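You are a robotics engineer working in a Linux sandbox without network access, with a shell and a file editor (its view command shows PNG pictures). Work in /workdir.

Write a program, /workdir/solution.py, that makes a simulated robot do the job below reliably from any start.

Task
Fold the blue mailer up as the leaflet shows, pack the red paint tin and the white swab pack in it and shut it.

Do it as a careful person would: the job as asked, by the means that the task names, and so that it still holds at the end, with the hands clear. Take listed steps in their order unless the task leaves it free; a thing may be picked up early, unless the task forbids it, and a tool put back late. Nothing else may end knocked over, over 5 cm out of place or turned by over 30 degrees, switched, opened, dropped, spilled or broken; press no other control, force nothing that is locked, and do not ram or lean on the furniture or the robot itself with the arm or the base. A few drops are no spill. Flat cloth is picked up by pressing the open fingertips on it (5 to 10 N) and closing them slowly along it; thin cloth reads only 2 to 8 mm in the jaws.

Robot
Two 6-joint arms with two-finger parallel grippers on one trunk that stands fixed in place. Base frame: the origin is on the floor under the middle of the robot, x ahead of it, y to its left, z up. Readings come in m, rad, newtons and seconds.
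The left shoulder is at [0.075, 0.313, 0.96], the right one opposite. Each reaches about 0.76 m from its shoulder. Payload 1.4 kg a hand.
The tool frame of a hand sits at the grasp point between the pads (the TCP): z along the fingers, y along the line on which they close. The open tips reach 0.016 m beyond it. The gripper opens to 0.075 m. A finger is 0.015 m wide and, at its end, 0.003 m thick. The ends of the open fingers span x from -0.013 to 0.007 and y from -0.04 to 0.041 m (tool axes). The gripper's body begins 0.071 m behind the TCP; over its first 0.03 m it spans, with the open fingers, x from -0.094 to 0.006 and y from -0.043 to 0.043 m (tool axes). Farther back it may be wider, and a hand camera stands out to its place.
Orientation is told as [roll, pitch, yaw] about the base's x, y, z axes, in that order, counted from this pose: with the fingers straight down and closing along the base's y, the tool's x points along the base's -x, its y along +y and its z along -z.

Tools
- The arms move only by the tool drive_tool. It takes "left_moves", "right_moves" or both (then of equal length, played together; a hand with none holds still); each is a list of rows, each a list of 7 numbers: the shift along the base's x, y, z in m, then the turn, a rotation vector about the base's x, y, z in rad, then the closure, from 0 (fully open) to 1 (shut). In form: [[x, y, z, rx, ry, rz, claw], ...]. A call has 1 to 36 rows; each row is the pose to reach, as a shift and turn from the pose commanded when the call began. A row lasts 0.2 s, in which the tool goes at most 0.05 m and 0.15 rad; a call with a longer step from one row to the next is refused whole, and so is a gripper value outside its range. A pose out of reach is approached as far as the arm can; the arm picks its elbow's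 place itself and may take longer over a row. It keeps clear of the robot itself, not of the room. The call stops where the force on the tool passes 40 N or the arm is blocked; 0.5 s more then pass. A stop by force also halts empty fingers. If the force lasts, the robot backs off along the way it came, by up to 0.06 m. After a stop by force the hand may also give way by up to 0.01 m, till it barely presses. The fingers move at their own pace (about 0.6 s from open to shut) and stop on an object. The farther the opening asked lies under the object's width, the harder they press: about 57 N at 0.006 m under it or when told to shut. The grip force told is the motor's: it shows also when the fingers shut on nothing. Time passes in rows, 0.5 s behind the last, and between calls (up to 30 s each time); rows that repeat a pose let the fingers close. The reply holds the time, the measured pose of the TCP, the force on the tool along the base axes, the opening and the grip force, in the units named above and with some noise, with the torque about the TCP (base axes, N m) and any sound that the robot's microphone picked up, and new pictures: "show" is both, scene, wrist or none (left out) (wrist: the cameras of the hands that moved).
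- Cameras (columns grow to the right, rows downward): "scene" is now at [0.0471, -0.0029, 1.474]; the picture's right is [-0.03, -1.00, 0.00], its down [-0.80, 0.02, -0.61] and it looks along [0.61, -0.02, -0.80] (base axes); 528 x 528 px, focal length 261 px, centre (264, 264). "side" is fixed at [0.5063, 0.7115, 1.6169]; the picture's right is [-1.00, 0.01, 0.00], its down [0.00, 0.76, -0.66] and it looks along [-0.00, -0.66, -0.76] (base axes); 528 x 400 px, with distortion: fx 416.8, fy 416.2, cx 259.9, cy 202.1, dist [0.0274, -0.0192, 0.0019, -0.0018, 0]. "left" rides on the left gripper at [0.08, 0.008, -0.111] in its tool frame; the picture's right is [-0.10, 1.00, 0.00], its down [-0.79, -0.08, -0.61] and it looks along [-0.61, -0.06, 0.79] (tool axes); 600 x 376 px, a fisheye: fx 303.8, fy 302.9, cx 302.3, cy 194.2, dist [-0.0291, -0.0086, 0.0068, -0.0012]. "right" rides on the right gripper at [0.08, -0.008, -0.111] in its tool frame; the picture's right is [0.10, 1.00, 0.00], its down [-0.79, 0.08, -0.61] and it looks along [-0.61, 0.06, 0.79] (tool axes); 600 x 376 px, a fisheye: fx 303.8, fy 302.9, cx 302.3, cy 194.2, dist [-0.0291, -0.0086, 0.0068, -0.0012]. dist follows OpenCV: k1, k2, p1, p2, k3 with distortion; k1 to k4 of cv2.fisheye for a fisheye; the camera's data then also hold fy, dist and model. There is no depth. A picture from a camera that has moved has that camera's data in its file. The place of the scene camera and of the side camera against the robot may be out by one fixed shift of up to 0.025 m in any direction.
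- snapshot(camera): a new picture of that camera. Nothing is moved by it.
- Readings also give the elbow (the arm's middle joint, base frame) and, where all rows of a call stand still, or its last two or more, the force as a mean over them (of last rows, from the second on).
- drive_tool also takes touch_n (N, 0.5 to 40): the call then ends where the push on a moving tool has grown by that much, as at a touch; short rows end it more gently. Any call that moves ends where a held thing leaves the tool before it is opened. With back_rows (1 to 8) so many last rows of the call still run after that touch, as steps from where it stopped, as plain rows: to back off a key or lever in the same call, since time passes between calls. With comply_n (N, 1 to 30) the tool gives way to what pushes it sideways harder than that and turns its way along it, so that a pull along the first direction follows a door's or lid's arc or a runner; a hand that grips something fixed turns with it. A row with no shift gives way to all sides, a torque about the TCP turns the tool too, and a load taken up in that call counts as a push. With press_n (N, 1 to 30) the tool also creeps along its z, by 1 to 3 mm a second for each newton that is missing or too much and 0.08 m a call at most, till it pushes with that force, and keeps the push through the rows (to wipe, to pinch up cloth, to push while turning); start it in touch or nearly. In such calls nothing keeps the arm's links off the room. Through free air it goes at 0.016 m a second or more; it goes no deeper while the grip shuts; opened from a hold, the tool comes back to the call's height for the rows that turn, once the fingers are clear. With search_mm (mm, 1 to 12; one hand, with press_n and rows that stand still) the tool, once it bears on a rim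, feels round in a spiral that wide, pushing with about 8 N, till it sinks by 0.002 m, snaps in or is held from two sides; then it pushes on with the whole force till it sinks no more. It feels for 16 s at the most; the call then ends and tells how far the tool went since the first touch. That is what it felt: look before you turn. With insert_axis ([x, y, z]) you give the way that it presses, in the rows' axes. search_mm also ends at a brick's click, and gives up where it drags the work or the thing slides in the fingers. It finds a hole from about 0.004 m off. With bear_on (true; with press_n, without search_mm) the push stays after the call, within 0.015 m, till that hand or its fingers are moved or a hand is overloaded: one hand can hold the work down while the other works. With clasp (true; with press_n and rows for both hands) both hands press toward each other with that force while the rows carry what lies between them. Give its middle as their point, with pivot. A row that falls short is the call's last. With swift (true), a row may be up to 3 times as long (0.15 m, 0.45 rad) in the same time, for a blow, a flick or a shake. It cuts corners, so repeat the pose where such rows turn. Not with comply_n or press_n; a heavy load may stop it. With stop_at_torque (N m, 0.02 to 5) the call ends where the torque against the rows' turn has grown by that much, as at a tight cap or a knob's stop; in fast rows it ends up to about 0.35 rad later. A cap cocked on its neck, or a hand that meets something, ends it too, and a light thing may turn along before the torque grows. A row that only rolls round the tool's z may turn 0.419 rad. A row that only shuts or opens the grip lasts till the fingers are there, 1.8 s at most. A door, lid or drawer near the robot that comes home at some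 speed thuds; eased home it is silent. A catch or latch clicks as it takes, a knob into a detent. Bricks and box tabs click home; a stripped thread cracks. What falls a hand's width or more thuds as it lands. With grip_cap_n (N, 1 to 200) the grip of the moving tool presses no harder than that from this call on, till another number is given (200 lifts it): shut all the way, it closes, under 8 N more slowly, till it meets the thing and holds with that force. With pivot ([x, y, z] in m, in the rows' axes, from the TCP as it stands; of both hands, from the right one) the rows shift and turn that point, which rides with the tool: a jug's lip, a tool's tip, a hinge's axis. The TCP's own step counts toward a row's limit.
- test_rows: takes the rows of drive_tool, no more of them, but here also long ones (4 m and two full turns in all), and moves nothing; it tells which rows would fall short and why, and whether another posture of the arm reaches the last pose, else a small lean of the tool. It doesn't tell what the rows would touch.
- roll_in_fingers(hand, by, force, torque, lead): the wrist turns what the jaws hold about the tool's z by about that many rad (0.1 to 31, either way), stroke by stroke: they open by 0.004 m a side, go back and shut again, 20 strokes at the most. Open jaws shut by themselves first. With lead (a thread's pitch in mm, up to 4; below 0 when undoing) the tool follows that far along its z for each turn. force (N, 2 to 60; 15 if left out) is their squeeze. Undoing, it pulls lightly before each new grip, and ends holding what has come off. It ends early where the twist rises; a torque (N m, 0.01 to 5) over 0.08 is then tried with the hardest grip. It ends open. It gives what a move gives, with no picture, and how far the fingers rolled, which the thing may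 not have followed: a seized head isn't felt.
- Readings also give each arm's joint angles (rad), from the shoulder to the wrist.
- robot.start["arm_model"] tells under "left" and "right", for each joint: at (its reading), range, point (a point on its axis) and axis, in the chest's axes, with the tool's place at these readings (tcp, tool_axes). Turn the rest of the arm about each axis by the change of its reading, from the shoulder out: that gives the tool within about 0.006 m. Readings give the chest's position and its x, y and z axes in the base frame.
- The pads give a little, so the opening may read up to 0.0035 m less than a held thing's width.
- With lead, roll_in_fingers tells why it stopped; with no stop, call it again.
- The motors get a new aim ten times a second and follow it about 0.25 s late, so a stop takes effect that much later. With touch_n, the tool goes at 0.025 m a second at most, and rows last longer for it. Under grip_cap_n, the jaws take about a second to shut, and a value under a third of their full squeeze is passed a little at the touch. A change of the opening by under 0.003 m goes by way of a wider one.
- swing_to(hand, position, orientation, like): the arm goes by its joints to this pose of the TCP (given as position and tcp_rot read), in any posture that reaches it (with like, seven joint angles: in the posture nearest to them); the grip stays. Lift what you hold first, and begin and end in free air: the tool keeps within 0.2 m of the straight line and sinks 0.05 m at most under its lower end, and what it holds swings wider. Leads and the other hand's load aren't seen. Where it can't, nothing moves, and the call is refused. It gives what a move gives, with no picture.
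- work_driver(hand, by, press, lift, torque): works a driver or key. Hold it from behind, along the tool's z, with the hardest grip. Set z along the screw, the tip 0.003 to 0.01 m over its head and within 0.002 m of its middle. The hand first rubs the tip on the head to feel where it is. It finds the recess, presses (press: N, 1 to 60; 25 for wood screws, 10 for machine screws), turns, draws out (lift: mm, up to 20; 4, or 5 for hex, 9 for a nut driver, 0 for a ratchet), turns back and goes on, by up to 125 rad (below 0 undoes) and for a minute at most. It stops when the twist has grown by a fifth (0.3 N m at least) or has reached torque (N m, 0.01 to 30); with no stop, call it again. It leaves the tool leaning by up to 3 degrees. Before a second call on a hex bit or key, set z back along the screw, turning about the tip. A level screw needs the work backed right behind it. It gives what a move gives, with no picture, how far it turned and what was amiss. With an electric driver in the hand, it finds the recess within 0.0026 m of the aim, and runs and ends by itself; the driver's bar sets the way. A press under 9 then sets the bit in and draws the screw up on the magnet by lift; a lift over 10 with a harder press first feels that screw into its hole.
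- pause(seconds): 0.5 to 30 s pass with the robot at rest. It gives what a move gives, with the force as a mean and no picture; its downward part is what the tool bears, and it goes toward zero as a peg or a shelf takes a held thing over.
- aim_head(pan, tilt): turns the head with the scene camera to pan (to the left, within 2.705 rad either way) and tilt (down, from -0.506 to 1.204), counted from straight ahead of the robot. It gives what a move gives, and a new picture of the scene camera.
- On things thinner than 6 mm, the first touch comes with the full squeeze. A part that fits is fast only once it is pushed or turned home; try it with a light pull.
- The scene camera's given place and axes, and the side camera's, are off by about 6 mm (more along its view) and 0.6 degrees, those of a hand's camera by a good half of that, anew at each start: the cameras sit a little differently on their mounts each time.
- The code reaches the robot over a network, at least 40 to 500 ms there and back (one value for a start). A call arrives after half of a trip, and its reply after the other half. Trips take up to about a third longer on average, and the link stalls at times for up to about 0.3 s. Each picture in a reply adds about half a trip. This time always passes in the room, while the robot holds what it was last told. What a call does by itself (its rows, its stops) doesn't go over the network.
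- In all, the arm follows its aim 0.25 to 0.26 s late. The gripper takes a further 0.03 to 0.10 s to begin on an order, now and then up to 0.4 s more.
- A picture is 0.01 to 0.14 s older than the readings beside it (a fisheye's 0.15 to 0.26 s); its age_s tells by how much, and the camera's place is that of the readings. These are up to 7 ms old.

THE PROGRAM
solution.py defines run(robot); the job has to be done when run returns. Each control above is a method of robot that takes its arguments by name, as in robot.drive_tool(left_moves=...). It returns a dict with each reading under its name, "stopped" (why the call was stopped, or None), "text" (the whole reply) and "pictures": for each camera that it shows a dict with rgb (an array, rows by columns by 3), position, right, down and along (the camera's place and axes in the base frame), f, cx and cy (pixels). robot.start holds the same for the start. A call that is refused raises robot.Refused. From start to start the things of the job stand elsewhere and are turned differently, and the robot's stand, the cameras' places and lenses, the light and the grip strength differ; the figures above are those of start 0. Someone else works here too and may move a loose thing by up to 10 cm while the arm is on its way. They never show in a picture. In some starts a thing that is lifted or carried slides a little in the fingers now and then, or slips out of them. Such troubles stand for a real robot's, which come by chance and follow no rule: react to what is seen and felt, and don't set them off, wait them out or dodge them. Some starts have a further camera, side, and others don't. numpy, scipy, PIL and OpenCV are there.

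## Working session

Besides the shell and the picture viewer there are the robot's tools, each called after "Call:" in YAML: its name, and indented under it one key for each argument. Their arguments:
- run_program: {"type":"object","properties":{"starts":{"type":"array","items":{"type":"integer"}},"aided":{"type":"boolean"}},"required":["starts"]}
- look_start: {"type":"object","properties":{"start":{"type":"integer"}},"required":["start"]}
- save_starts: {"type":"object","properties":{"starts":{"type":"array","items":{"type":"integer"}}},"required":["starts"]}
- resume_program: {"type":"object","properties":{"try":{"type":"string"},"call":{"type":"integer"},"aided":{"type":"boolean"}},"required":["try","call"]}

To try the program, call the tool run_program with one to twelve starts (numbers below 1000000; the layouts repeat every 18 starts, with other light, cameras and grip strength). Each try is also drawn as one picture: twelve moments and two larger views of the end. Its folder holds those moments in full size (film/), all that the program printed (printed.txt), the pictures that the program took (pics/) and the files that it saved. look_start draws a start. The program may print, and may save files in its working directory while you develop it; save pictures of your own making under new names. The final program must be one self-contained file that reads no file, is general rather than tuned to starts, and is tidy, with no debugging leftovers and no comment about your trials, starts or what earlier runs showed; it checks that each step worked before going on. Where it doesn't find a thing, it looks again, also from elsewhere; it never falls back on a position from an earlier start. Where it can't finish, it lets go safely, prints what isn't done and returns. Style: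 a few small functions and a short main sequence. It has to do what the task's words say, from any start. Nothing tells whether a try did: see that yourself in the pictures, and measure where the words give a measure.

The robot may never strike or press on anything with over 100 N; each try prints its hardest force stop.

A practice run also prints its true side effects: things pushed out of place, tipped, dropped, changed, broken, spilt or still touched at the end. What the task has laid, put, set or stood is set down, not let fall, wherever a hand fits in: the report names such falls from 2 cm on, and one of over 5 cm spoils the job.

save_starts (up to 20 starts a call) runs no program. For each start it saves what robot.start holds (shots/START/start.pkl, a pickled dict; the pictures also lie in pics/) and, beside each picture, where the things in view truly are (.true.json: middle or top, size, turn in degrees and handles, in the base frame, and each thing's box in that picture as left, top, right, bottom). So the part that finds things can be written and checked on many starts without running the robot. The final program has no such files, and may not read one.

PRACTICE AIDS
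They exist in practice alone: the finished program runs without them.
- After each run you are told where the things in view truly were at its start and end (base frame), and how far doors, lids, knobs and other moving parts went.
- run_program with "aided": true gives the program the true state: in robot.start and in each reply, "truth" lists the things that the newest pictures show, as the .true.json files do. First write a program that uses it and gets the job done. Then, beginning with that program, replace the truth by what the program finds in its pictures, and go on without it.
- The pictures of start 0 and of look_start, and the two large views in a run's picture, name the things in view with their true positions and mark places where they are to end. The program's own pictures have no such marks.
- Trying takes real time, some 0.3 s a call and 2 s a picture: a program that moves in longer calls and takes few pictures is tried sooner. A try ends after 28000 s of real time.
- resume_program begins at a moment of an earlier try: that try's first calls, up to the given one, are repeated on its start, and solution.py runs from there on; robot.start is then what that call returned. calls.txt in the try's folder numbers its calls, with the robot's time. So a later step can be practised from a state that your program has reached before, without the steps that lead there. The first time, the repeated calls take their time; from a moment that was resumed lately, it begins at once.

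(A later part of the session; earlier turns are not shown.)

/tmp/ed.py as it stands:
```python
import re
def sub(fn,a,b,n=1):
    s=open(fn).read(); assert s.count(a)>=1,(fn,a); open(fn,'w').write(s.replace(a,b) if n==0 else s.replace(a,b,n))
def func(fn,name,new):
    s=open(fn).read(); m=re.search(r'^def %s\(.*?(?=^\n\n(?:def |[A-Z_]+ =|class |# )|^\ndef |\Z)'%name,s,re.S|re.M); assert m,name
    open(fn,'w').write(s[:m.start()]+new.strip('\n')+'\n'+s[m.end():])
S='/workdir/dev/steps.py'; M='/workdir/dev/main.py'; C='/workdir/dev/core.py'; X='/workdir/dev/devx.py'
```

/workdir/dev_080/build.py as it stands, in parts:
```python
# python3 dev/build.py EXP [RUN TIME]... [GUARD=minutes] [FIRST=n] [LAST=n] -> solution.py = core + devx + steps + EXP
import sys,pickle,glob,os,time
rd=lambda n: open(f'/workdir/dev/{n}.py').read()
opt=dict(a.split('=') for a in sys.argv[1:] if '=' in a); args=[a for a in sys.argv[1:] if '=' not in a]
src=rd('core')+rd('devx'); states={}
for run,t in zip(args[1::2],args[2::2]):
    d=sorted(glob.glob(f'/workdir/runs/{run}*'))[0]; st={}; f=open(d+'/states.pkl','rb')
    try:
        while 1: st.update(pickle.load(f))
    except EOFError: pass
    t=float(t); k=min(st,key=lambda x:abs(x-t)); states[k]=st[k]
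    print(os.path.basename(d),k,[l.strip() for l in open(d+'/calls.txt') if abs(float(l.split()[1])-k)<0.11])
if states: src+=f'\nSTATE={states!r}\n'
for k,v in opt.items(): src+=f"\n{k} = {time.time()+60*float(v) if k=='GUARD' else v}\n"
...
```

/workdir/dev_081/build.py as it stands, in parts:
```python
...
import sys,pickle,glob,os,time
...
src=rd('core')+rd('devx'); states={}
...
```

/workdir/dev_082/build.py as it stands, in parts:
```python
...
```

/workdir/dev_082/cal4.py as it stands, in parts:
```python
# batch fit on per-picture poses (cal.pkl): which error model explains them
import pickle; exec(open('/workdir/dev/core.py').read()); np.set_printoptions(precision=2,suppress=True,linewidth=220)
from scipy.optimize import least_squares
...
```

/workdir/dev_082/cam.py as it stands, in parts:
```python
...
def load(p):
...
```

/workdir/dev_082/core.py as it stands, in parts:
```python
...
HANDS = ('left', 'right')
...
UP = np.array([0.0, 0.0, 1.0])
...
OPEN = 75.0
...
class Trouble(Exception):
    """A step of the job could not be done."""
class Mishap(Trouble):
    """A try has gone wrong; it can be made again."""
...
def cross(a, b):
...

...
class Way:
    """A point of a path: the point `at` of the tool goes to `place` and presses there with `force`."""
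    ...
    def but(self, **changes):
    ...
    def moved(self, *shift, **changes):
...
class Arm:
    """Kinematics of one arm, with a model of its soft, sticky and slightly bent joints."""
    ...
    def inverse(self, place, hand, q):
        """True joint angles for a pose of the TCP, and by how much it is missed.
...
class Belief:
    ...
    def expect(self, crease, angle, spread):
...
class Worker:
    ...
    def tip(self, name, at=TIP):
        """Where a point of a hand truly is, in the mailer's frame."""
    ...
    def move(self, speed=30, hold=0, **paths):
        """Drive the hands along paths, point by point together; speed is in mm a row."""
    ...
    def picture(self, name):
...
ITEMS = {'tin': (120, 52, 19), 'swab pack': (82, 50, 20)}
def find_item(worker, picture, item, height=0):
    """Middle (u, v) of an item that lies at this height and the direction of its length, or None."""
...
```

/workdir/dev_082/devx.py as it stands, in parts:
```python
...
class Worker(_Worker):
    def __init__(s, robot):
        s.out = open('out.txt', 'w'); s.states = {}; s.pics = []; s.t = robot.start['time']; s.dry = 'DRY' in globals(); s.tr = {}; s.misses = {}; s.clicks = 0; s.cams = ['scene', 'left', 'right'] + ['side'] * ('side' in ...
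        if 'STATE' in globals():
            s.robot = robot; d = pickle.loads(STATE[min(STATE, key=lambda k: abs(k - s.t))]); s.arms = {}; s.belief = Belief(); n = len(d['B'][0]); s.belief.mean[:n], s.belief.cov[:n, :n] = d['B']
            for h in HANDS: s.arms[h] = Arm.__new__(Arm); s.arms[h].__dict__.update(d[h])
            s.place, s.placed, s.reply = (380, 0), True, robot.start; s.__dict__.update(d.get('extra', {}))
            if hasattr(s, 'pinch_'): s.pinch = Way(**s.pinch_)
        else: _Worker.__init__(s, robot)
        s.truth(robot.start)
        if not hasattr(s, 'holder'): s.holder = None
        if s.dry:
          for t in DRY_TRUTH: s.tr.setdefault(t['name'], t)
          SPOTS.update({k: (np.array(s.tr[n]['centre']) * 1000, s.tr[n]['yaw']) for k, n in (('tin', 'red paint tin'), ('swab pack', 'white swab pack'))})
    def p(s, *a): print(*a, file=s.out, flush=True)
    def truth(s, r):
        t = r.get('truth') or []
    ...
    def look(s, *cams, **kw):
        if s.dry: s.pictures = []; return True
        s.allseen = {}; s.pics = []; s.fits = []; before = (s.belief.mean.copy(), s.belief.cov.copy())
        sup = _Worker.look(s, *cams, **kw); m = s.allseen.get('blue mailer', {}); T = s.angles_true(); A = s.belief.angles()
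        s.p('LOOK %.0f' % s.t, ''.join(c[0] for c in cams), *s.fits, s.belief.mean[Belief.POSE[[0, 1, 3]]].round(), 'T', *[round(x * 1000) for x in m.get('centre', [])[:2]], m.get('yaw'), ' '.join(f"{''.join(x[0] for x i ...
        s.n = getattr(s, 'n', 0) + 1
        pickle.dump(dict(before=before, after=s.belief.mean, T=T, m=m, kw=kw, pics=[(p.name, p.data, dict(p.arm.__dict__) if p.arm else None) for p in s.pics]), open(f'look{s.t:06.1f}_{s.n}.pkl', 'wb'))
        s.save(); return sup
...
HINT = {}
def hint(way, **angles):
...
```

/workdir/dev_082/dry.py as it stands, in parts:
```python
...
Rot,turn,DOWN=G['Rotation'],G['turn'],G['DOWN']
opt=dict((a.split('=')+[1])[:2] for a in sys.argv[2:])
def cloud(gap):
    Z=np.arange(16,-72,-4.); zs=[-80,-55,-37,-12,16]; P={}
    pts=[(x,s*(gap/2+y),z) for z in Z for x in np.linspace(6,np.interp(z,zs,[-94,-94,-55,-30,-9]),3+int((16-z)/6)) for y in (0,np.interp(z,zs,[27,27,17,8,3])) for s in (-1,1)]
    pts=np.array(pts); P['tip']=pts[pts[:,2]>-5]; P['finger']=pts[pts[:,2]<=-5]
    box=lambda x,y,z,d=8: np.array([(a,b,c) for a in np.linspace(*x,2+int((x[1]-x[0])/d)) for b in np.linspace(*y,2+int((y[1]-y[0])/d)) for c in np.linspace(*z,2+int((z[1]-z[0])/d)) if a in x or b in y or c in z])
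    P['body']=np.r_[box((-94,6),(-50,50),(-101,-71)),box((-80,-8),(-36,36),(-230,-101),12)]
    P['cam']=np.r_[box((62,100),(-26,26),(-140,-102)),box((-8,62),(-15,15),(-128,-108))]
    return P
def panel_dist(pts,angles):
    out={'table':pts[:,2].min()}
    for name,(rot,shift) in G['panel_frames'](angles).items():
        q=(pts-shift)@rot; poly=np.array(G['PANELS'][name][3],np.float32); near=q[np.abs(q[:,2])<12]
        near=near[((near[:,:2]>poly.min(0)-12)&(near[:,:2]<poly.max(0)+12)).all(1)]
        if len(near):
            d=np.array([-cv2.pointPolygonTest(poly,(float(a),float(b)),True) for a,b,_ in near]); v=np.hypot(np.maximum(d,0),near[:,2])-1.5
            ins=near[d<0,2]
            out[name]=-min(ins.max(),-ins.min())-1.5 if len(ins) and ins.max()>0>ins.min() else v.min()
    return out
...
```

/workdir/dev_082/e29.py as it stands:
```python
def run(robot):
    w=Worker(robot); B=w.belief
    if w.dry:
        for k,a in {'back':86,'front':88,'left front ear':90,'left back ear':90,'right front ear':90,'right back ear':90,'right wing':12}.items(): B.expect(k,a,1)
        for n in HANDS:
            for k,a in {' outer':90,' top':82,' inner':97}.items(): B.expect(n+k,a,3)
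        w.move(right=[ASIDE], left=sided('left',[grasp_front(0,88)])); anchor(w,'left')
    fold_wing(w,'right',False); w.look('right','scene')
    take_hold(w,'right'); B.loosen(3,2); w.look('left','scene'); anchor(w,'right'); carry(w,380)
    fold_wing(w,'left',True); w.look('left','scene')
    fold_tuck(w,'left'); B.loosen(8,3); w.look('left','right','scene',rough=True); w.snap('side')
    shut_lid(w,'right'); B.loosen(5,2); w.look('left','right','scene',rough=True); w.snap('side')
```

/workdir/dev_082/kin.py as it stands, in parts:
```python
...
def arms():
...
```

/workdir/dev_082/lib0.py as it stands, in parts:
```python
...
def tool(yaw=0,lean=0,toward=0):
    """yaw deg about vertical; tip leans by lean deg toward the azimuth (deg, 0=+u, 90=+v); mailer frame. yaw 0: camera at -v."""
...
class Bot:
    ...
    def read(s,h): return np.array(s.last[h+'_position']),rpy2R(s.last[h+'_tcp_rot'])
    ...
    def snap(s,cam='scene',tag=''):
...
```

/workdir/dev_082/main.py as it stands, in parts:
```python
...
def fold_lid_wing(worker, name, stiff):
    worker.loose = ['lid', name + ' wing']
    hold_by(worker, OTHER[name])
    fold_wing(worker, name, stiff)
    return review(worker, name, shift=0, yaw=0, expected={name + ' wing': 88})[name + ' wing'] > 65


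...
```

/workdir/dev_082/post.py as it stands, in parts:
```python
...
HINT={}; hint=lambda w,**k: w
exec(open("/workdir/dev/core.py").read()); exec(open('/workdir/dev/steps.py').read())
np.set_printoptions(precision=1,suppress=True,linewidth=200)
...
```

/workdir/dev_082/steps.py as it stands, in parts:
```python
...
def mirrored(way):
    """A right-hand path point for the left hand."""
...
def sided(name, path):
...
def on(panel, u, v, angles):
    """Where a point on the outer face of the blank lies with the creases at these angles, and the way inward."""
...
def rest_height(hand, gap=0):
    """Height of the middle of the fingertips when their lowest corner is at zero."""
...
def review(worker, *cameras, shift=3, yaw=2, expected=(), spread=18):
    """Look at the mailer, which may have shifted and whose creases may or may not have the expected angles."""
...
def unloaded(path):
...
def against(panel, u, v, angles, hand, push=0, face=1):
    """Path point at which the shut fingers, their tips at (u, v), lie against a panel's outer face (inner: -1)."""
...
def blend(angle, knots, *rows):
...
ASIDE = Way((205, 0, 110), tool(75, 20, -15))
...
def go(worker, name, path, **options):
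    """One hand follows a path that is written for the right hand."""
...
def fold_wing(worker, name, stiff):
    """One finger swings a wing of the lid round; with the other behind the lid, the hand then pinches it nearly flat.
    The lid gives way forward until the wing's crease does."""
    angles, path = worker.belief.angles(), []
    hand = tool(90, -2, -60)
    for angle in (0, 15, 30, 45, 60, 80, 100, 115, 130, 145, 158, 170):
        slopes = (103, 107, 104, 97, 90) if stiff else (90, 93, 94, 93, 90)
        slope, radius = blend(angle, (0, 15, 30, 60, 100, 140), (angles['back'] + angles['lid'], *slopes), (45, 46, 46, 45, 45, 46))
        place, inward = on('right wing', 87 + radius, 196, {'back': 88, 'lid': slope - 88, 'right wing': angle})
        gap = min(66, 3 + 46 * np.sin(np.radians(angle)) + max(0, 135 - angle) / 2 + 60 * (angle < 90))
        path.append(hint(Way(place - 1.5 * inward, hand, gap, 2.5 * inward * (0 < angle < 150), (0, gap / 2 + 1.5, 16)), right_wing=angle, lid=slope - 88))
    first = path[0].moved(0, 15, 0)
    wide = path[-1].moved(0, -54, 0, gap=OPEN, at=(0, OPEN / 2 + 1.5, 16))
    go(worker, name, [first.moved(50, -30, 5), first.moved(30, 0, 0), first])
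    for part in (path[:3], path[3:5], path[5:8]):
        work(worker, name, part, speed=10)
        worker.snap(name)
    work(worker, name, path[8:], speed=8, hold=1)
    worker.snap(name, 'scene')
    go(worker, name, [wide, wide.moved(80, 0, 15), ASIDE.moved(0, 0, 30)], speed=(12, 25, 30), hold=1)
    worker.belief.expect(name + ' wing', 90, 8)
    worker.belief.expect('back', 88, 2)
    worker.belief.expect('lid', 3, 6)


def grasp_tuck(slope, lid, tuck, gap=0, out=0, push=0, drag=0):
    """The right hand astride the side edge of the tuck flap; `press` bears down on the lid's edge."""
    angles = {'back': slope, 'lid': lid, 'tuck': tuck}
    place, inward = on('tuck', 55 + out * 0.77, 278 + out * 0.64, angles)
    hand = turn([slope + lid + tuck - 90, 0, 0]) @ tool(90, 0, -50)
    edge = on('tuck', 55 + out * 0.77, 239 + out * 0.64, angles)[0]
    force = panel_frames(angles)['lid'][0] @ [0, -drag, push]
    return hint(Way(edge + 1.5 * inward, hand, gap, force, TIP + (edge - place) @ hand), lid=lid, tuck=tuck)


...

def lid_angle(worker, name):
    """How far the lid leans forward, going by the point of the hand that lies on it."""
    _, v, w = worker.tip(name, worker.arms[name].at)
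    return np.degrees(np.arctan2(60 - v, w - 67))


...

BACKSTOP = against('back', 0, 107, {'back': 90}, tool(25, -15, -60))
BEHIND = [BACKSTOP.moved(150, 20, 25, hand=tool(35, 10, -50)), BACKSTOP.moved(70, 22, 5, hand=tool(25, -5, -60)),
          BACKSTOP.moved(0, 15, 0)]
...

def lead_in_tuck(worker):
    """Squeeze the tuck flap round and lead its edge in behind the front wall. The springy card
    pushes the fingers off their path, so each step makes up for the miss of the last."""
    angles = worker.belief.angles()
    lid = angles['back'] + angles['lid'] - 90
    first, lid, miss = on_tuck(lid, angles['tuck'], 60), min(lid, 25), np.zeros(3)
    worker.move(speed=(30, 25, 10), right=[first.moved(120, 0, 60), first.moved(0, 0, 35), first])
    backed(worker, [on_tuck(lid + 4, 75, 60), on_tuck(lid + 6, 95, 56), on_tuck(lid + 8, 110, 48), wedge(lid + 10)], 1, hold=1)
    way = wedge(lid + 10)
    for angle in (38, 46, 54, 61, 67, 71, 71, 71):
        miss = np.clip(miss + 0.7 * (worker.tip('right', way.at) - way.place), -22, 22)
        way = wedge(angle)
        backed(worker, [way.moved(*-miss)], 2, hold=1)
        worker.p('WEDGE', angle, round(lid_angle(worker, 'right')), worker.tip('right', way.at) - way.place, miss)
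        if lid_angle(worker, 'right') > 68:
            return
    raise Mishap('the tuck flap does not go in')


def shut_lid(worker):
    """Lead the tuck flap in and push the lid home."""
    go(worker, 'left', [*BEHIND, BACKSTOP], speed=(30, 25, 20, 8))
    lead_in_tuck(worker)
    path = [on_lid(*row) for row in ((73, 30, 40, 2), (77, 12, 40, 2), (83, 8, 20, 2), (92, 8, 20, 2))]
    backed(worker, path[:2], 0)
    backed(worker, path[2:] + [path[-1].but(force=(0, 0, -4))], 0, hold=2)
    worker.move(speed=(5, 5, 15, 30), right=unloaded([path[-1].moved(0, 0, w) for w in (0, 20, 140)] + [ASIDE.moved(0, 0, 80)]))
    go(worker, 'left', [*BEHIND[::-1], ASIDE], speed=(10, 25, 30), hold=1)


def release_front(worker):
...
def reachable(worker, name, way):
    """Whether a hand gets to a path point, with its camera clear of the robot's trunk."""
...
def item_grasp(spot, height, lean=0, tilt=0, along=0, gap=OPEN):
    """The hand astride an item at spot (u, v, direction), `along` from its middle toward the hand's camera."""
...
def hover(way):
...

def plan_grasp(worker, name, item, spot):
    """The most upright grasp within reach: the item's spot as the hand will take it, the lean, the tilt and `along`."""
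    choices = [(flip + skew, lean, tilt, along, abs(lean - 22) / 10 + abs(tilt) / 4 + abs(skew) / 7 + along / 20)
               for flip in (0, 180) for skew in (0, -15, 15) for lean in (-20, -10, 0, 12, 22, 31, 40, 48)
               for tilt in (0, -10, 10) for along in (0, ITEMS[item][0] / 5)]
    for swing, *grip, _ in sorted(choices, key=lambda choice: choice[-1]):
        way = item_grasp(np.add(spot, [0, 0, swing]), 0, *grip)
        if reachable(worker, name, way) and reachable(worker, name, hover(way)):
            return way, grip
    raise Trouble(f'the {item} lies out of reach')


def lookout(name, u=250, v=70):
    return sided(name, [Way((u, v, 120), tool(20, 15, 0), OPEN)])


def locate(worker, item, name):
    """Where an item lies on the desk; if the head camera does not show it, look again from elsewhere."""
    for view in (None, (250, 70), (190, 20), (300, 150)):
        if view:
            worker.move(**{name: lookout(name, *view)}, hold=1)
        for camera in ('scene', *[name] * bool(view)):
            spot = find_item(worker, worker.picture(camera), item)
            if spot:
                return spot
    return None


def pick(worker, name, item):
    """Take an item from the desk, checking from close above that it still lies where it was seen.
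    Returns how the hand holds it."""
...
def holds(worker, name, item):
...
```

```bash
cd /workdir; grep -h -E 'PACKED|ON END' runs/082_*/out.txt | cut -c1-80 | tr '\n' ';'; echo; cat > /tmp/e.py <<'E'
exec(open('/tmp/ed.py').read())
sub(M,"return review(worker, name, shift=0, yaw=0, expected={name + ' wing': 88})[name + ' wing'] > 65",
 "return review(worker, name, shift=0, yaw=0, expected={name + ' wing': 60}, spread=28)[name + ' wing'] > 78")
sub(S,"""        slope, radius = blend(angle, (0, 15, 30, 60, 100, 140), (angles['back'] + angles['lid'], *slopes), (45, 46, 46, 45, 45, 46))""",
"""        radii = (45, 46, 45, 41, 41, 46) if stiff else (42, 41, 40, 38, 39, 46)
        slope, radius = blend(angle, (0, 15, 30, 60, 100, 140), (angles['back'] + angles['lid'], *slopes), radii)""")
sub(S,'''"""The right hand astride the side edge of the tuck flap; `press` bears down on the lid's edge."""''','''"""The right hand astride the side edge of the tuck flap, pushing the lid forward and dragging it toward its hinge."""''')
func(S,'lid_angle','')
func(S,'wedge','')
func(S,'on_lid','''
def on_lid(lid, gap):
    """The right hand pushing with its rear fingertip on the lid, which leans forward by this angle."""
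    place, inward = on('lid', 0, 214, {'back': 90, 'lid': lid})
    return hint(Way(place, tool(90, 8, -15), gap, 2 * inward, (0, -gap / 2, 16)), lid=lid)
''')
func(S,'on_tuck','''
def on_tuck(lid, tuck, squeeze=0, push=0, depth=28):
    """The open right hand with its front fingertip on the tuck flap, squeezing it toward the lid's hinge and pushing
    the lid forward. The finger's pad is set so that the flap lies flat on it when it is folded just far enough."""
    angles = {'back': 88, 'lid': lid + 2, 'tuck': tuck}
    place = on('tuck', 0, 239 + depth, angles)[0]
    out = place - on('lid', 0, 124, angles)[0]
    out /= np.linalg.norm(out)
    hand = turn([max(lid, 42) - 69, 0, 0]) @ tool(90, 0, -15)
    return hint(Way(place, hand, OPEN, push * cross([1, 0, 0], out) - squeeze * out, (0, OPEN / 2, 16)), **angles)
''')
sub(S,"BACKSTOP = against('back', 0, 107,","BACKSTOP = against('back', 0, 110,")
func(S,'backed','''
def backed(worker, path, hold=1):
    """The right hand follows a path, while the left stands behind the back wall, so that the mailer stays."""
    braced = [BACKSTOP.but(force=(0, -0.6 * max(0, way.force[1]), 0)) for way in path]
    worker.move(speed=5, hold=hold, right=path, left=sided('left', braced))
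    worker.snap('side', 'right')
''')
func(S,'lead_in_tuck','''
def lead_in_tuck(worker):
    """Fold the tuck flap round and lead its edge in behind the front wall. The springy card pushes
    the fingers off their path, so each step starts from where the lid has got to."""
    angles = worker.belief.angles()
    first, tuck = on_tuck(angles['back'] + angles['lid'] - 90, angles['tuck'], depth=33), max(70, angles['tuck'])
    worker.move(speed=(30, 25, 10), right=[first.moved(120, 0, 60), first.moved(0, -10, 30), first])
    backed(worker, [on_tuck(38, tuck, 2.5, 1, 33), on_tuck(41, 92, 5, 1, 31)])
    lid, lead = 43, 0
    for _ in range(10):
        way = on_tuck(lid, 111, 8, 1.3)
        forward = on_tuck(lid + 1, 111).place - way.place
        backed(worker, [way.moved(*lead * forward)])
        reached = lid + (worker.tip('right', way.at) - way.place) @ forward / (forward @ forward)
        worker.p('WEDGE', round(lid), round(reached), round(lead), worker.tip('right', way.at) - way.place)
        if reached > 68:
            backed(worker, [on_tuck(reached, 104, 1, 1.5).moved(*lead * forward / 2)], hold=0)
            return
        lid, lead = min(72, reached + 7), np.clip(lead + 0.7 * (lid - reached), -10, 10)
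    raise Mishap('the tuck flap does not go in')
''')
func(S,'shut_lid','''
def shut_lid(worker):
    """Lead the tuck flap in and push the lid home."""
    go(worker, 'left', [*BEHIND, BACKSTOP], speed=(30, 25, 20, 8))
    lead_in_tuck(worker)
    home = on_lid(92, 20)
    backed(worker, [on_lid(73, 40), on_lid(77, 40)], hold=0)
    backed(worker, [on_lid(83, 20), home, home.but(force=(0, 0, -4))], hold=2)
    worker.move(speed=(5, 5, 15, 30), right=unloaded([home.moved(0, 0, w) for w in (0, 20, 140)] + [ASIDE.moved(0, 0, 80)]))
    go(worker, 'left', [*BEHIND[::-1], ASIDE], speed=(10, 25, 30), hold=1)
''')
func(S,'plan_grasp','''
def plan_grasp(worker, name, item, spot):
    """The most upright grasp within reach, if there is one: its path point, and its lean, tilt and `along`."""
    choices = [(flip + skew, lean, tilt, along, abs(lean - 22) / 10 + abs(tilt) / 4 + abs(skew) / 7 + along / 20)
               for flip in (0, 180) for skew in (0, -15, 15) for lean in (-20, -10, 0, 12, 22, 31, 40, 48)
               for tilt in (0, -10, 10) for along in (0, ITEMS[item][0] / 5)]
    for swing, *grip, _ in sorted(choices, key=lambda choice: choice[-1]):
        way = item_grasp(np.add(spot, [0, 0, swing]), 0, *grip)
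        if reachable(worker, name, way) and reachable(worker, name, hover(way)):
            return way, grip
    return None, None


def draw_in(worker, name, item, spot):
    """Press on an item that no grasp reaches and slide it to a better distance from the arm."""
    origin, frame = worker.frame()
    out = ([*spot[:2], 0] - (worker.arms[name].points[0] - origin) @ frame) * [1, 1, 0]
    far = np.linalg.norm(out)
    out /= far
    for lean in (25, 38, 50, 58):
        hand = turn(np.degrees(np.arctan2(-out[0], out[1])) * UP) @ tool(0, lean, 0)
        way = Way([*spot[:2], ITEMS[item][2] + rest_height(hand, 20)] - 8 * out, hand, 20)
        if reachable(worker, name, way) and reachable(worker, name, way.moved(0, 0, 30)):
            near = way.moved(*np.clip(470 - far, -80, 80) * out)
            worker.move(speed=(30, 8, 8, 8, 8, 20), **{name: [
                way.moved(0, 0, 30), way, way.but(force=-5 * UP), near.but(force=-5 * UP), near, near.moved(0, 0, 60)]})
            worker.move(**{name: lookout(name)}, hold=1)
            return
    raise Trouble(f'the {item} lies out of reach')
''')
func(S,'pick','''
def grasp(worker, name, item, way):
    """Close the hand on an item and lift it a little; let go again if it is not in the fingers."""
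    worker.move(speed=(20, 10), **{name: [way.moved(0, 0, 30), way]})
    worker.move(**{name: [way.but(gap=0)]}, hold=4, grip_cap_n=25)
    worker.move(speed=10, **{name: [way.moved(0, 0, 18, gap=0)]})
    if holds(worker, name, item):
        return True
    worker.move(speed=10, **{name: [way.but(gap=worker.arms[name].gap), way, way, hover(way)]}, grip_cap_n=200)
    return False


def pick(worker, name, item):
    """Take an item from the desk, checking from close above that it still lies where it was seen.
    Returns how the hand holds it."""
    spot = None
    for _ in range(8):
        if not spot:
            spot = locate(worker, item, name)
            if not spot:
                raise Trouble(f'the {item} is not to be seen')
            worker.move(**{name: lookout(name)})
        way, grip = plan_grasp(worker, name, item, spot)
        if way:
            worker.move(**{name: [hover(way)]}, hold=1)
            guess, spot = spot, find_item(worker, worker.picture(name), item)
            worker.p('ITEM', item, np.array(guess), np.array(spot or 0.0), grip)
            if not spot or np.hypot(*np.subtract(spot, guess)[:2]) > 25 or abs((spot[2] - guess[2] + 90) % 180 - 90) > 20:
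                continue
            way, grip = plan_grasp(worker, name, item, spot)
        if not way:
            worker.p('DRAW IN', item, np.array(spot))
            draw_in(worker, name, item, spot)
        elif grasp(worker, name, item, way):
            return grip
        spot = None
    raise Trouble(f'the {item} cannot be picked up')
''')
s=open(S).read(); open(S,'w').write(re.sub(r'\n{4,}','\n\n\n',s))
E
python3 /tmp/e.py; python3 dev/build.py main; python3 dev/dry.py 12 c | awk '/== shut/{f=1} f' | cut -c1-220;  python3 dev/dry.py 9 c | awk '/== shut/{f=1} f' | cut -c1-220
```

```text
PACKED tin True [ -8.   4. 180.];PACKED swab pack True [ 3.8 18.3  2.5];PACKED tin True [-14.   3. 180.];PACKED swab pack True [  8.  15. 180.];PACKED tin True [ -8.   3. 180.];PACKED swab pack True [  1.  14. 180.];PACKED tin False [-240.6  -23.1    7.1];PACKED tin True [ -8.   0. 180.];PACKED swab pack True [ 8. 12.  0.];PACKED tin True [ -8.3   3.9 178.8];PACKED swab pack True [ 6. 12.  0.];PACKED tin True [ -6.   7. 180.];PACKED swab pack True [  4.  14. 180.];PACKED tin True [ -6.   4. 180.];PACKED swab pack True [ 11.  16. 180.];PACKED tin True [-11.   2.   0.];PACKED swab pack True [  5.  16. 180.];PACKED tin True [ -6.   4. 180.];PACKED swab pack True [  3.  14. 180.];PACKED tin True [-7.2 14.6  2.2];PACKED swab pack True [-48.3  -4.7   1.4];PACKED tin True [-11.   4. 180.];PACKED swab pack True [  1.  15. 180.];
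```

```bash
cd /workdir; python3 dev/dry.py 12 2>&1 | tail -8; tail -5 /tmp/dry12/out.txt | cut -c1-200
```

```text
== fold_ears right
== fold_ears left
== roll_side left True
== roll_side right False
== make_room
== pack left tin 3
== pack right swab pack 22
== fold_lid_wing right False
t=497.0/6 R 282,-24,234 e 0,0,0 F 0,0,0 w17.0
t=500.0/6 R 205,0,110 e 0,0,0 F 0,0,0 w3.0
t=501.6/6 L -62,-62,43 e 0,0,0 F 0,0,0 w17.0
t=504.8/6 L -162,-66,131 e 0,0,0 F 0,0,0 w17.0
t=507.0/6 L -205,0,110 e 0,0,0 F 0,0,0 w3.0
```

```bash
cd /workdir; cat > /tmp/e.py <<'E'
exec(open('/tmp/ed.py').read())
sub(X,"        if s.dry: s.pictures = []; return True\n","""        if s.dry:
            for k, v in s.belief.angles().items():
                if 'wing' in k and v == 60: s.belief.expect(k, 90, 2)
            s.pictures = []; return True
""")
E
python3 /tmp/e.py; python3 dev/build.py main; python3 dev/dry.py 12 c | awk '/== fold_lid_wing right/{f=1} f' | cut -c1-220;  python3 dev/dry.py 9 c | awk '/== shut/{f=1} f' | cut -c1-220; awk '/== shut/{f=1} f' /tmp/dry12/out.txt | grep -v CLASH | cut -c1-150
```

```text
== fold_lid_wing right False
leg 449 {'r': [127, 54, 138], 'l': [-62, -62, 43]} {'right wing': 15, 'lid': 2} [r tip/right wing -5]
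leg 450 {'r': [123, 40, 137], 'l': [-62, -62, 43]} {'right wing': 30, 'lid': 5} [r tip/right wing -6]
leg 451 {'r': [117, 31, 137], 'l': [-62, -62, 43]} {'right wing': 45, 'lid': 6} [r tip/right wing -6]
leg 452 {'r': [109, 25, 136], 'l': [-62, -62, 43]} {'right wing': 60, 'lid': 6} [r tip/right wing -6]
leg 453 {'r': [97, 20, 136], 'l': [-62, -62, 43]} {'right wing': 80, 'lid': 6} [r tip/right wing -5]
leg 454 {'r': [83, 19, 136], 'l': [-62, -62, 43]} {'right wing': 100, 'lid': 5} [r tip/right wing -3]
leg 456 {'r': [61, 25, 138], 'l': [-62, -62, 43]} {'right wing': 130, 'lid': 3} [r tip/right wing -13]
leg 457 {'r': [51, 32, 138], 'l': [-62, -62, 43]} {'right wing': 145, 'lid': 2} [r tip/right wing -13] [r finger/lid -5] [r finger/tuck -6] [r tip/lid -5] [r finger/right wing -4]
leg 458 {'r': [45, 41, 138], 'l': [-62, -62, 43]} {'right wing': 158, 'lid': 2} [r tip/lid -5] [r tip/right wing -13] [r finger/lid -5] [r finger/tuck -6] [r finger/right wing -13]
leg 459 {'r': [42, 50, 138], 'l': [-62, -62, 43]} {'right wing': 170, 'lid': 2} [r tip/lid -5] [r tip/right wing -11] [r finger/lid -5] [r finger/tuck -6] [r finger/right wing -13]
leg 460 {'r': [42, -4, 138]} {} [r finger/lid -2] [r finger/tuck -4] [r finger/right wing -12]
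leg 461 {'r': [122, -4, 153]} {} [r finger/tuck -2]
== fold_lid_wing left True
leg 480 {'l': [-127, 21, 129], 'r': [62, -62, 43]} {'left wing': 30, 'lid': 19} [r body/right wing 0]
leg 481 {'l': [-120, 15, 128], 'r': [62, -62, 43]} {'left wing': 45, 'lid': 18} [r body/right wing 1]
leg 482 {'l': [-110, 11, 128], 'r': [62, -62, 43]} {'left wing': 60, 'lid': 16} [r body/right wing 3]
leg 484 {'l': [-83, 12, 133], 'r': [62, -62, 43]} {'left wing': 100, 'lid': 9} [l tip/left wing -3]
leg 485 {'l': [-72, 16, 135], 'r': [62, -62, 43]} {'left wing': 115, 'lid': 6} [l tip/left wing -4]
leg 486 {'l': [-61, 23, 137], 'r': [62, -62, 43]} {'left wing': 130, 'lid': 4} [l tip/left wing -4]
leg 487 {'l': [-51, 32, 138], 'r': [62, -62, 43]} {'left wing': 145, 'lid': 2} [l tip/left wing -13] [l finger/left wing -13]
leg 488 {'l': [-45, 41, 138], 'r': [62, -62, 43]} {'left wing': 158, 'lid': 2} [l tip/left wing -13] [l finger/left wing -13]
leg 489 {'l': [-42, 50, 138], 'r': [62, -62, 43]} {'left wing': 170, 'lid': 2} [l tip/lid -10] [l tip/left wing -12] [l finger/lid -10] [l finger/tuck -6] [l finger/left wing -9]
leg 490 {'l': [-42, -4, 138]} {} [l finger/left wing -12]
== fold_tuck_flap
leg 496 {'l': [-55, 59, 181]} {'lid': 3, 'tuck': 0} [l tip/tuck -8] [l finger/tuck -9]
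leg 497 {'l': [-55, 74, 181], 'r': [62, -62, 43]} {'lid': -4, 'tuck': 15} [l tip/tuck -8] [l finger/tuck -9]
leg 498 {'l': [-55, 83, 179], 'r': [62, -62, 43]} {'lid': -9, 'tuck': 31} [l tip/tuck -8] [l finger/tuck -9]
leg 499 {'l': [-55, 92, 177], 'r': [62, -62, 43]} {'lid': -14, 'tuck': 47} [l tip/tuck -8] [l finger/tuck -9]
leg 500 {'l': [-55, 101, 174], 'r': [62, -62, 43]} {'lid': -18, 'tuck': 64} [l tip/tuck -8] [l finger/tuck -9]
leg 501 {'l': [-55, 110, 171], 'r': [62, -62, 43]} {'lid': -23, 'tuck': 80} [l tip/tuck -8] [l finger/tuck -9]
leg 502 {'l': [-55, 118, 166], 'r': [62, -62, 43]} {'lid': -28, 'tuck': 96} [l tip/tuck -8] [l finger/tuck -9]
leg 503 {'l': [-55, 126, 161], 'r': [62, -62, 43]} {'lid': -32, 'tuck': 112} [l tip/tuck -8] [l finger/tuck -9] [l finger/left wing -10]
leg 504 {'l': [-55, 108, 172], 'r': [62, -62, 43]} {'lid': -22, 'tuck': 90} [l tip/tuck -8] [l finger/tuck -9]
leg 505 {'l': [-55, 85, 179], 'r': [62, -62, 43]} {'lid': -10, 'tuck': 70} [l tip/tuck -8] [l finger/tuck -9]
leg 506 {'l': [-55, 65, 181], 'r': [62, -62, 43]} {'lid': 0, 'tuck': 62} [l tip/tuck -8] [l finger/tuck -9]
leg 513 {'l': [-55, 35, 179]} {'lid': 12, 'tuck': 56} [l tip/tuck -3]
leg 516 {'l': [-55, -21, 149]} {'lid': 44, 'tuck': 24} [l plate 7]
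leg 517 {'l': [-55, -9, 160]} {'lid': 36, 'tuck': 36} [l plate 11]
leg 519 {'l': [-55, 27, 177]} {'lid': 16, 'tuck': 56} [l tip/tuck -3]
leg 520 {'l': [-55, 27, 177]} {'lid': 16, 'tuck': 56} [l tip/tuck -3]
== shut
leg 527 {'l': [0, 82, 52]} {} [l joint2 4]
leg 529 {'r': [120, -9, 247]} {} [r joint3 3]
leg 530 {'r': [0, -19, 217]} {} [r joint2 -0]
leg 531 {'r': [0, -9, 187]} {'back': 88, 'lid': 22, 'tuck': 50} [r joint2 -0] [hands 43]
t=513/27 R 5,-14,182 e 0,0,0 F 0,0,0 w75 MISS 13
leg 532 {'r': [0, -41, 148], 'l': [0, 67, 52]} {'back': 90, 'lid': 40, 'tuck': 70} [r joint2 2] [r tip/tuck -8] [hands 27]
leg 533 {'r': [0, -38, 133], 'l': [0, 67, 52]} {'back': 90, 'lid': 43, 'tuck': 92} [r joint2 0] [hands 12]
leg 534 {'r': [0, -31, 126], 'l': [0, 67, 52]} {'back': 90, 'lid': 45, 'tuck': 111} [r joint2 -0] [r tip/lid -13] [hands 5] [r tip/tuck -3] [r finger/lid -2] [r finger/tuck -3]
t=517.8/27 R 3,-33,125 e 0,0,0 F 0,0,0 w75 MISS 5 L 0,67,52 e 0,0,0 F 0,0,0 w3
leg 535 {'r': [0, -38, 114], 'l': [0, 67, 52]} {'back': 90} [r tip/lid -12] [r tip/tuck -7] [r finger/tuck -13] [hands 15] [r finger/lid -2]
leg 536 {'r': [0, -43, 102], 'l': [0, 67, 52]} {'back': 90} [r tip/lid -7] [r finger/lid -8] [r finger/tuck -13] [r body/tuck -7] [hands 16] [r body/lid 0]
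leg 537 {'r': [0, -46, 89], 'l': [0, 67, 52]} {'back': 90} [r finger/lid -13] [r finger/tuck -12] [r body/lid -9] [r body/tuck -13] [hands 20]
leg 538 {'r': [0, -48, 76], 'l': [0, 67, 52]} {'back': 90, 'lid': 73, 'tuck': 111} [r tip/lid -13] [r finger/lid -3] [r finger/tuck -13] [hands 24] [r tip/tuck -4]
leg 539 {'r': [0, -51, 76], 'l': [0, 67, 52]} {'back': 90, 'lid': 73, 'tuck': 104} [r tip/lid -13] [r finger/lid -3] [r finger/tuck -2] [hands 29]
leg 540 {'r': [0, -27, 94], 'l': [0, 67, 52]} {'lid': 73, 'back': 90} [r tip/tuck -4] [hands 40]
leg 542 {'r': [0, -30, 79], 'l': [0, 67, 52]} {'lid': 83, 'back': 90} [r tip/tuck -6] [r tip/lid -7]
leg 543 {'r': [0, -31, 65], 'l': [0, 67, 52]} {'lid': 92, 'back': 90} [r tip/lid -6]
leg 544 {'r': [0, -31, 65], 'l': [0, 67, 52]} {'lid': 92, 'back': 90} [r tip/lid -4]
leg 545 {'r': [0, -31, 65]} {'lid': 92} [r tip/lid -7] [r tip/tuck -4]
leg 546 {'r': [0, -31, 85]} {} [r tip/lid -8] [r tip/tuck -4] [r finger/lid -13] [r finger/tuck -13] [r body/lid 5] [r body/tuck -13]
leg 547 {'r': [0, -31, 205]} {} [r finger/tuck -13] [r body/tuck -5] [r tip/tuck -11]
leg 549 {'l': [0, 82, 52]} {} [l joint2 4]
== shut
leg 533 {'l': [0, 82, 52]} {} [l joint2 4]
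leg 535 {'r': [120, -9, 247]} {} [r joint3 3]
leg 536 {'r': [0, -19, 217]} {} [r joint2 -0]
leg 537 {'r': [0, -9, 187]} {'back': 88, 'lid': 22, 'tuck': 50} [r joint2 -0] [hands 43]
t=519.6/28 R 5,-14,182 e 0,0,0 F 0,0,0 w75 MISS 13
leg 538 {'r': [0, -41, 148], 'l': [0, 67, 52]} {'back': 90, 'lid': 40, 'tuck': 70} [r joint2 2] [r tip/tuck -8] [hands 27]
leg 539 {'r': [0, -38, 133], 'l': [0, 67, 52]} {'back': 90, 'lid': 43, 'tuck': 92} [r joint2 0] [hands 12]
leg 540 {'r': [0, -31, 126], 'l': [0, 67, 52]} {'back': 90, 'lid': 45, 'tuck': 111} [r joint2 -0] [r tip/lid -13] [hands 5] [r tip/tuck -3] [r finger/lid -2] [r finger/tuck -3]
t=524.4/29 L 0,67,52 e 0,0,0 F 0,0,0 w3 R 3,-33,125 e 0,0,0 F 0,0,0 w75 MISS 5
leg 541 {'r': [0, -38, 114], 'l': [0, 67, 52]} {'back': 90} [r tip/lid -11] [r tip/tuck -7] [r finger/tuck -13] [hands 15] [r finger/lid -2]
leg 542 {'r': [0, -43, 102], 'l': [0, 67, 52]} {'back': 90} [r tip/lid -7] [r finger/lid -8] [r finger/tuck -13] [r body/tuck -7] [hands 16] [r body/lid 0]
leg 543 {'r': [0, -46, 89], 'l': [0, 67, 52]} {'back': 90} [r finger/lid -13] [r finger/tuck -12] [r body/lid -9] [r body/tuck -13] [hands 20]
leg 544 {'r': [0, -48, 76], 'l': [0, 67, 52]} {'back': 90, 'lid': 73, 'tuck': 111} [r tip/lid -13] [r finger/lid -3] [r finger/tuck -13] [hands 24] [r tip/tuck -4]
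leg 545 {'r': [0, -51, 76], 'l': [0, 67, 52]} {'back': 90, 'lid': 73, 'tuck': 104} [r tip/lid -13] [r finger/lid -3] [r finger/tuck -2] [hands 29]
leg 546 {'r': [0, -27, 94], 'l': [0, 67, 52]} {'lid': 73, 'back': 90} [r tip/tuck -4] [hands 40]
leg 548 {'r': [0, -30, 79], 'l': [0, 67, 52]} {'lid': 83, 'back': 90} [r tip/tuck -6] [r tip/lid -7]
leg 549 {'r': [0, -31, 65], 'l': [0, 67, 52]} {'lid': 92, 'back': 90} [r tip/lid -6]
leg 550 {'r': [0, -31, 65], 'l': [0, 67, 52]} {'lid': 92, 'back': 90} [r tip/lid -4]
leg 551 {'r': [0, -31, 65]} {'lid': 92} [r tip/lid -7] [r tip/tuck -4]
leg 552 {'r': [0, -31, 85]} {} [r tip/lid -8] [r tip/tuck -4] [r finger/lid -13] [r finger/tuck -13] [r body/lid 5] [r body/tuck -13]
leg 553 {'r': [0, -31, 205]} {} [r finger/tuck -13] [r body/tuck -5] [r tip/tuck -11]
leg 555 {'l': [0, 82, 52]} {} [l joint2 4]
== shut
t=509.0/27 L 0,67,52 e 0,0,0 F 0,0,0 w3.0
t=513.0/27 R 5,-14,182 e 0,0,0 F 0,0,0 w75.0 MISS 13
t=516.4/27 R -1,-38,131 e 0,0,0 F 0,0,0 w75.0 MISS 4 L 0,67,52 e 0,0,0 F 0,0,0 w3.0
t=517.8/27 R 3,-33,125 e 0,0,0 F 0,0,0 w75.0 MISS 5 L 0,67,52 e 0,0,0 F 0,0,0 w3.0
WEDGE 43 44 0 [ 3.  -2.3 -0.6]
t=519.4/27 R 0,-38,114 e 0,0,0 F 0,0,0 w75.0 L 0,67,52 e 0,0,0 F 0,0,0 w3.0
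WEDGE 51 50 -1 [0.  0.5 1.2]
t=521.0/27 R 0,-43,102 e 0,0,0 F 0,0,0 w75.0 L 0,67,52 e 0,0,0 F 0,0,0 w3.0
WEDGE 57 57 0 [0.  0.1 0.4]
t=522.6/27 R 0,-46,89 e 0,0,0 F 0,0,0 w75.0 L 0,67,52 e 0,0,0 F 0,0,0 w3.0
WEDGE 64 64 0 [ 0.  -0.   0.1]
t=524.2/27 R 0,-48,76 e 0,0,0 F 0,0,0 w75.0 L 0,67,52 e 0,0,0 F 0,0,0 w3.0
WEDGE 71 71 0 [ 0. -0.  0.]
t=525.6/27 R 0,-51,76 e 0,0,0 F 0,0,0 w75.0 L 0,67,52 e 0,0,0 F 0,0,0 w3.0
t=528.4/28 R 0,-28,88 e 0,0,0 F 0,0,0 w40.0 L 0,67,52 e 0,0,0 F 0,0,0 w3.0
t=531.0/28 R 0,-31,65 e 0,0,0 F 0,0,0 w20.0 L 0,67,52 e 0,0,0 F 0,0,0 w3.0
t=536.4/28 R 205,0,190 e 0,0,0 F 0,0,0 w3.0
t=541.2/28 L -205,0,110 e 0,0,0 F 0,0,0 w3.0
```

```bash
cd /workdir; cat > /tmp/cl.py <<'E'
import pickle,numpy as np,re,itertools
from scipy.spatial import cKDTree
exec(open('/workdir/dev/core.py').read()); HINT={}; hint=lambda w,**k:w
exec(open('/workdir/dev/steps.py').read())
src=open('/workdir/dev/dry.py').read(); exec(src[src.index('def cloud'):src.index('def panel_dist')])
np.set_printoptions(precision=0,suppress=True,linewidth=200)
st=pickle.load(open('/workdir/shots/12/start.pkl','rb')); A={h:Arm(h,st) for h in HANDS}
def world(way,x,y):
    f=turn(-90*UP); return np.array([x,y,740])+f@(way.place-way.hand@way.at),f@way.hand
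def pts(way): return {k:v@way.hand.T+way.place-way.hand@way.at for k,v in cloud(way.gap).items()}
def ik(h,way,x,y):
    a=A[h]; q,m=a.inverse(*world(way,x,y),a.goal); q,m=a.inverse(*world(way,x,y),q); mar=np.minimum(q-a.range[:,0],a.range[:,1]-q); mar[2]=q[2]-45; return m,mar.min(),mar.argmin()
for rt in (-15,-25,-32):
  R=[on_tuck(l,111).but(hand=turn([l-69,0,0])@tool(90,0,rt)) for l in (48,60,72)]; F=on_tuck(22,50).but(hand=R[0].hand)
  print('right tilt',rt,[('%.0f %.0f j%d'%ik('right',w,380,y)) for w in (F,R[0]) for y in (0,-65)])
  for L in ((25,-15,-60),(25,-15,-68),(0,-15,-65),(45,-15,-65),(60,-15,-65),(-15,-15,-65),(25,-8,-68),(0,-10,-70),(80,-15,-65)):
    B=mirrored(against('back',0,110,{'back':90},tool(*L))); P=pts(B); out=[]
    for w in R:
        Q=pts(w); out.append(min((round(cKDTree(P[a]).query(Q[b])[0].min()),a,b) for a in P for b in Q))
    print('  ',L,out,[('%.0f %.0f j%d'%ik('left',B,380,y)) for y in (0,-65)],'low',min(v[:,2].min() for v in P.values()).round(),B.place)
E
python3 /tmp/cl.py
```

```text
right tilt -15 ['12 0 j2', '4 3 j3', '0 2 j2', '0 12 j3']
   (25, -15, -60) [(11, 'body', 'finger'), (20, 'body', 'finger'), (29, 'body', 'finger')] ['0 14 j2', '0 8 j2'] low 48.0 [ 0. 67. 52.]
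   (25, -15, -68) [(22, 'body', 'finger'), (32, 'body', 'finger'), (39, 'body', 'finger')] ['0 17 j2', '0 15 j2'] low 38.0 [ 0. 67. 52.]
   (0, -15, -65) [(20, 'body', 'finger'), (31, 'body', 'finger'), (37, 'tip', 'tip')] ['0 14 j2', '0 11 j2'] low 32.0 [ 0. 66. 52.]
   (45, -15, -65) [(6, 'body', 'finger'), (21, 'body', 'finger'), (33, 'body', 'finger')] ['0 21 j2', '0 17 j2'] low 26.0 [ 0. 67. 52.]
   (60, -15, -65) [(2, 'body', 'finger'), (8, 'body', 'finger'), (25, 'body', 'finger')] ['0 22 j4', '0 22 j2'] low 13.0 [ 0. 66. 52.]
   (-15, -15, -65) [(26, 'body', 'finger'), (39, 'tip', 'tip'), (35, 'cam', 'finger')] ['0 14 j2', '0 12 j2'] low 14.0 [ 0. 67. 52.]
   (25, -8, -68) [(17, 'body', 'finger'), (27, 'body', 'finger'), (34, 'body', 'finger')] ['0 22 j4', '0 25 j4'] low 39.0 [ 0. 67. 52.]
   (0, -10, -70) [(28, 'body', 'finger'), (33, 'body', 'finger'), (38, 'tip', 'tip')] ['0 19 j4', '0 22 j4'] low 29.0 [ 0. 66. 52.]
   (80, -15, -65) [(1, 'body', 'body'), (2, 'body', 'finger'), (4, 'body', 'finger')] ['0 22 j4', '0 24 j4'] low 6.0 [ 0. 64. 52.]
right tilt -25 ['7 0 j2', '1 3 j3', '0 19 j2', '0 20 j3']
   (25, -15, -60) [(21, 'body', 'finger'), (32, 'body', 'finger'), (38, 'tip', 'tip')] ['0 14 j2', '0 8 j2'] low 48.0 [ 0. 67. 52.]
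   (25, -15, -68) [(32, 'body', 'finger'), (40, 'tip', 'tip'), (38, 'tip', 'tip')] ['0 17 j2', '0 15 j2'] low 38.0 [ 0. 67. 52.]
   (0, -15, -65) [(33, 'body', 'finger'), (39, 'tip', 'tip'), (37, 'tip', 'tip')] ['0 14 j2', '0 11 j2'] low 32.0 [ 0. 66. 52.]
   (45, -15, -65) [(11, 'body', 'finger'), (29, 'body', 'finger'), (40, 'tip', 'tip')] ['0 21 j2', '0 17 j2'] low 26.0 [ 0. 67. 52.]
   (60, -15, -65) [(1, 'body', 'finger'), (13, 'body', 'finger'), (32, 'body', 'finger')] ['0 22 j4', '0 22 j2'] low 13.0 [ 0. 66. 52.]
   (-15, -15, -65) [(35, 'body', 'finger'), (39, 'tip', 'tip'), (37, 'tip', 'tip')] ['0 14 j2', '0 12 j2'] low 14.0 [ 0. 67. 52.]
   (25, -8, -68) [(28, 'body', 'finger'), (39, 'body', 'finger'), (38, 'tip', 'tip')] ['0 22 j4', '0 25 j4'] low 39.0 [ 0. 67. 52.]
   (0, -10, -70) [(39, 'finger', 'tip'), (39, 'finger', 'tip'), (37, 'tip', 'tip')] ['0 19 j4', '0 22 j4'] low 29.0 [ 0. 66. 52.]
   (80, -15, -65) [(2, 'body', 'finger'), (3, 'body', 'finger'), (6, 'body', 'finger')] ['0 22 j4', '0 24 j4'] low 6.0 [ 0. 64. 52.]
right tilt -32 ['0 3 j2', '0 7 j3', '0 28 j3', '0 26 j3']
   (25, -15, -60) [(28, 'body', 'finger'), (39, 'finger', 'tip'), (38, 'tip', 'tip')] ['0 14 j2', '0 8 j2'] low 48.0 [ 0. 67. 52.]
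   (25, -15, -68) [(39, 'body', 'finger'), (40, 'tip', 'tip'), (38, 'tip', 'tip')] ['0 17 j2', '0 15 j2'] low 38.0 [ 0. 67. 52.]
   (0, -15, -65) [(39, 'finger', 'tip'), (38, 'tip', 'tip'), (36, 'tip', 'tip')] ['0 14 j2', '0 11 j2'] low 32.0 [ 0. 66. 52.]
   (45, -15, -65) [(16, 'body', 'finger'), (34, 'body', 'finger'), (39, 'tip', 'tip')] ['0 21 j2', '0 17 j2'] low 26.0 [ 0. 67. 52.]
   (60, -15, -65) [(2, 'body', 'finger'), (17, 'body', 'finger'), (37, 'body', 'finger')] ['0 22 j4', '0 22 j2'] low 13.0 [ 0. 66. 52.]
   (-15, -15, -65) [(39, 'tip', 'tip'), (38, 'tip', 'tip'), (37, 'tip', 'tip')] ['0 14 j2', '0 12 j2'] low 14.0 [ 0. 67. 52.]
   (25, -8, -68) [(35, 'body', 'finger'), (39, 'finger', 'tip'), (38, 'tip', 'tip')] ['0 22 j4', '0 25 j4'] low 39.0 [ 0. 67. 52.]
   (0, -10, -70) [(39, 'finger', 'tip'), (38, 'tip', 'tip'), (36, 'tip', 'tip')] ['0 19 j4', '0 22 j4'] low 29.0 [ 0. 66. 52.]
   (80, -15, -65) [(3, 'body', 'finger'), (5, 'body', 'finger'), (9, 'body', 'finger')] ['0 22 j4', '0 24 j4'] low 6.0 [ 0. 64. 52.]
```

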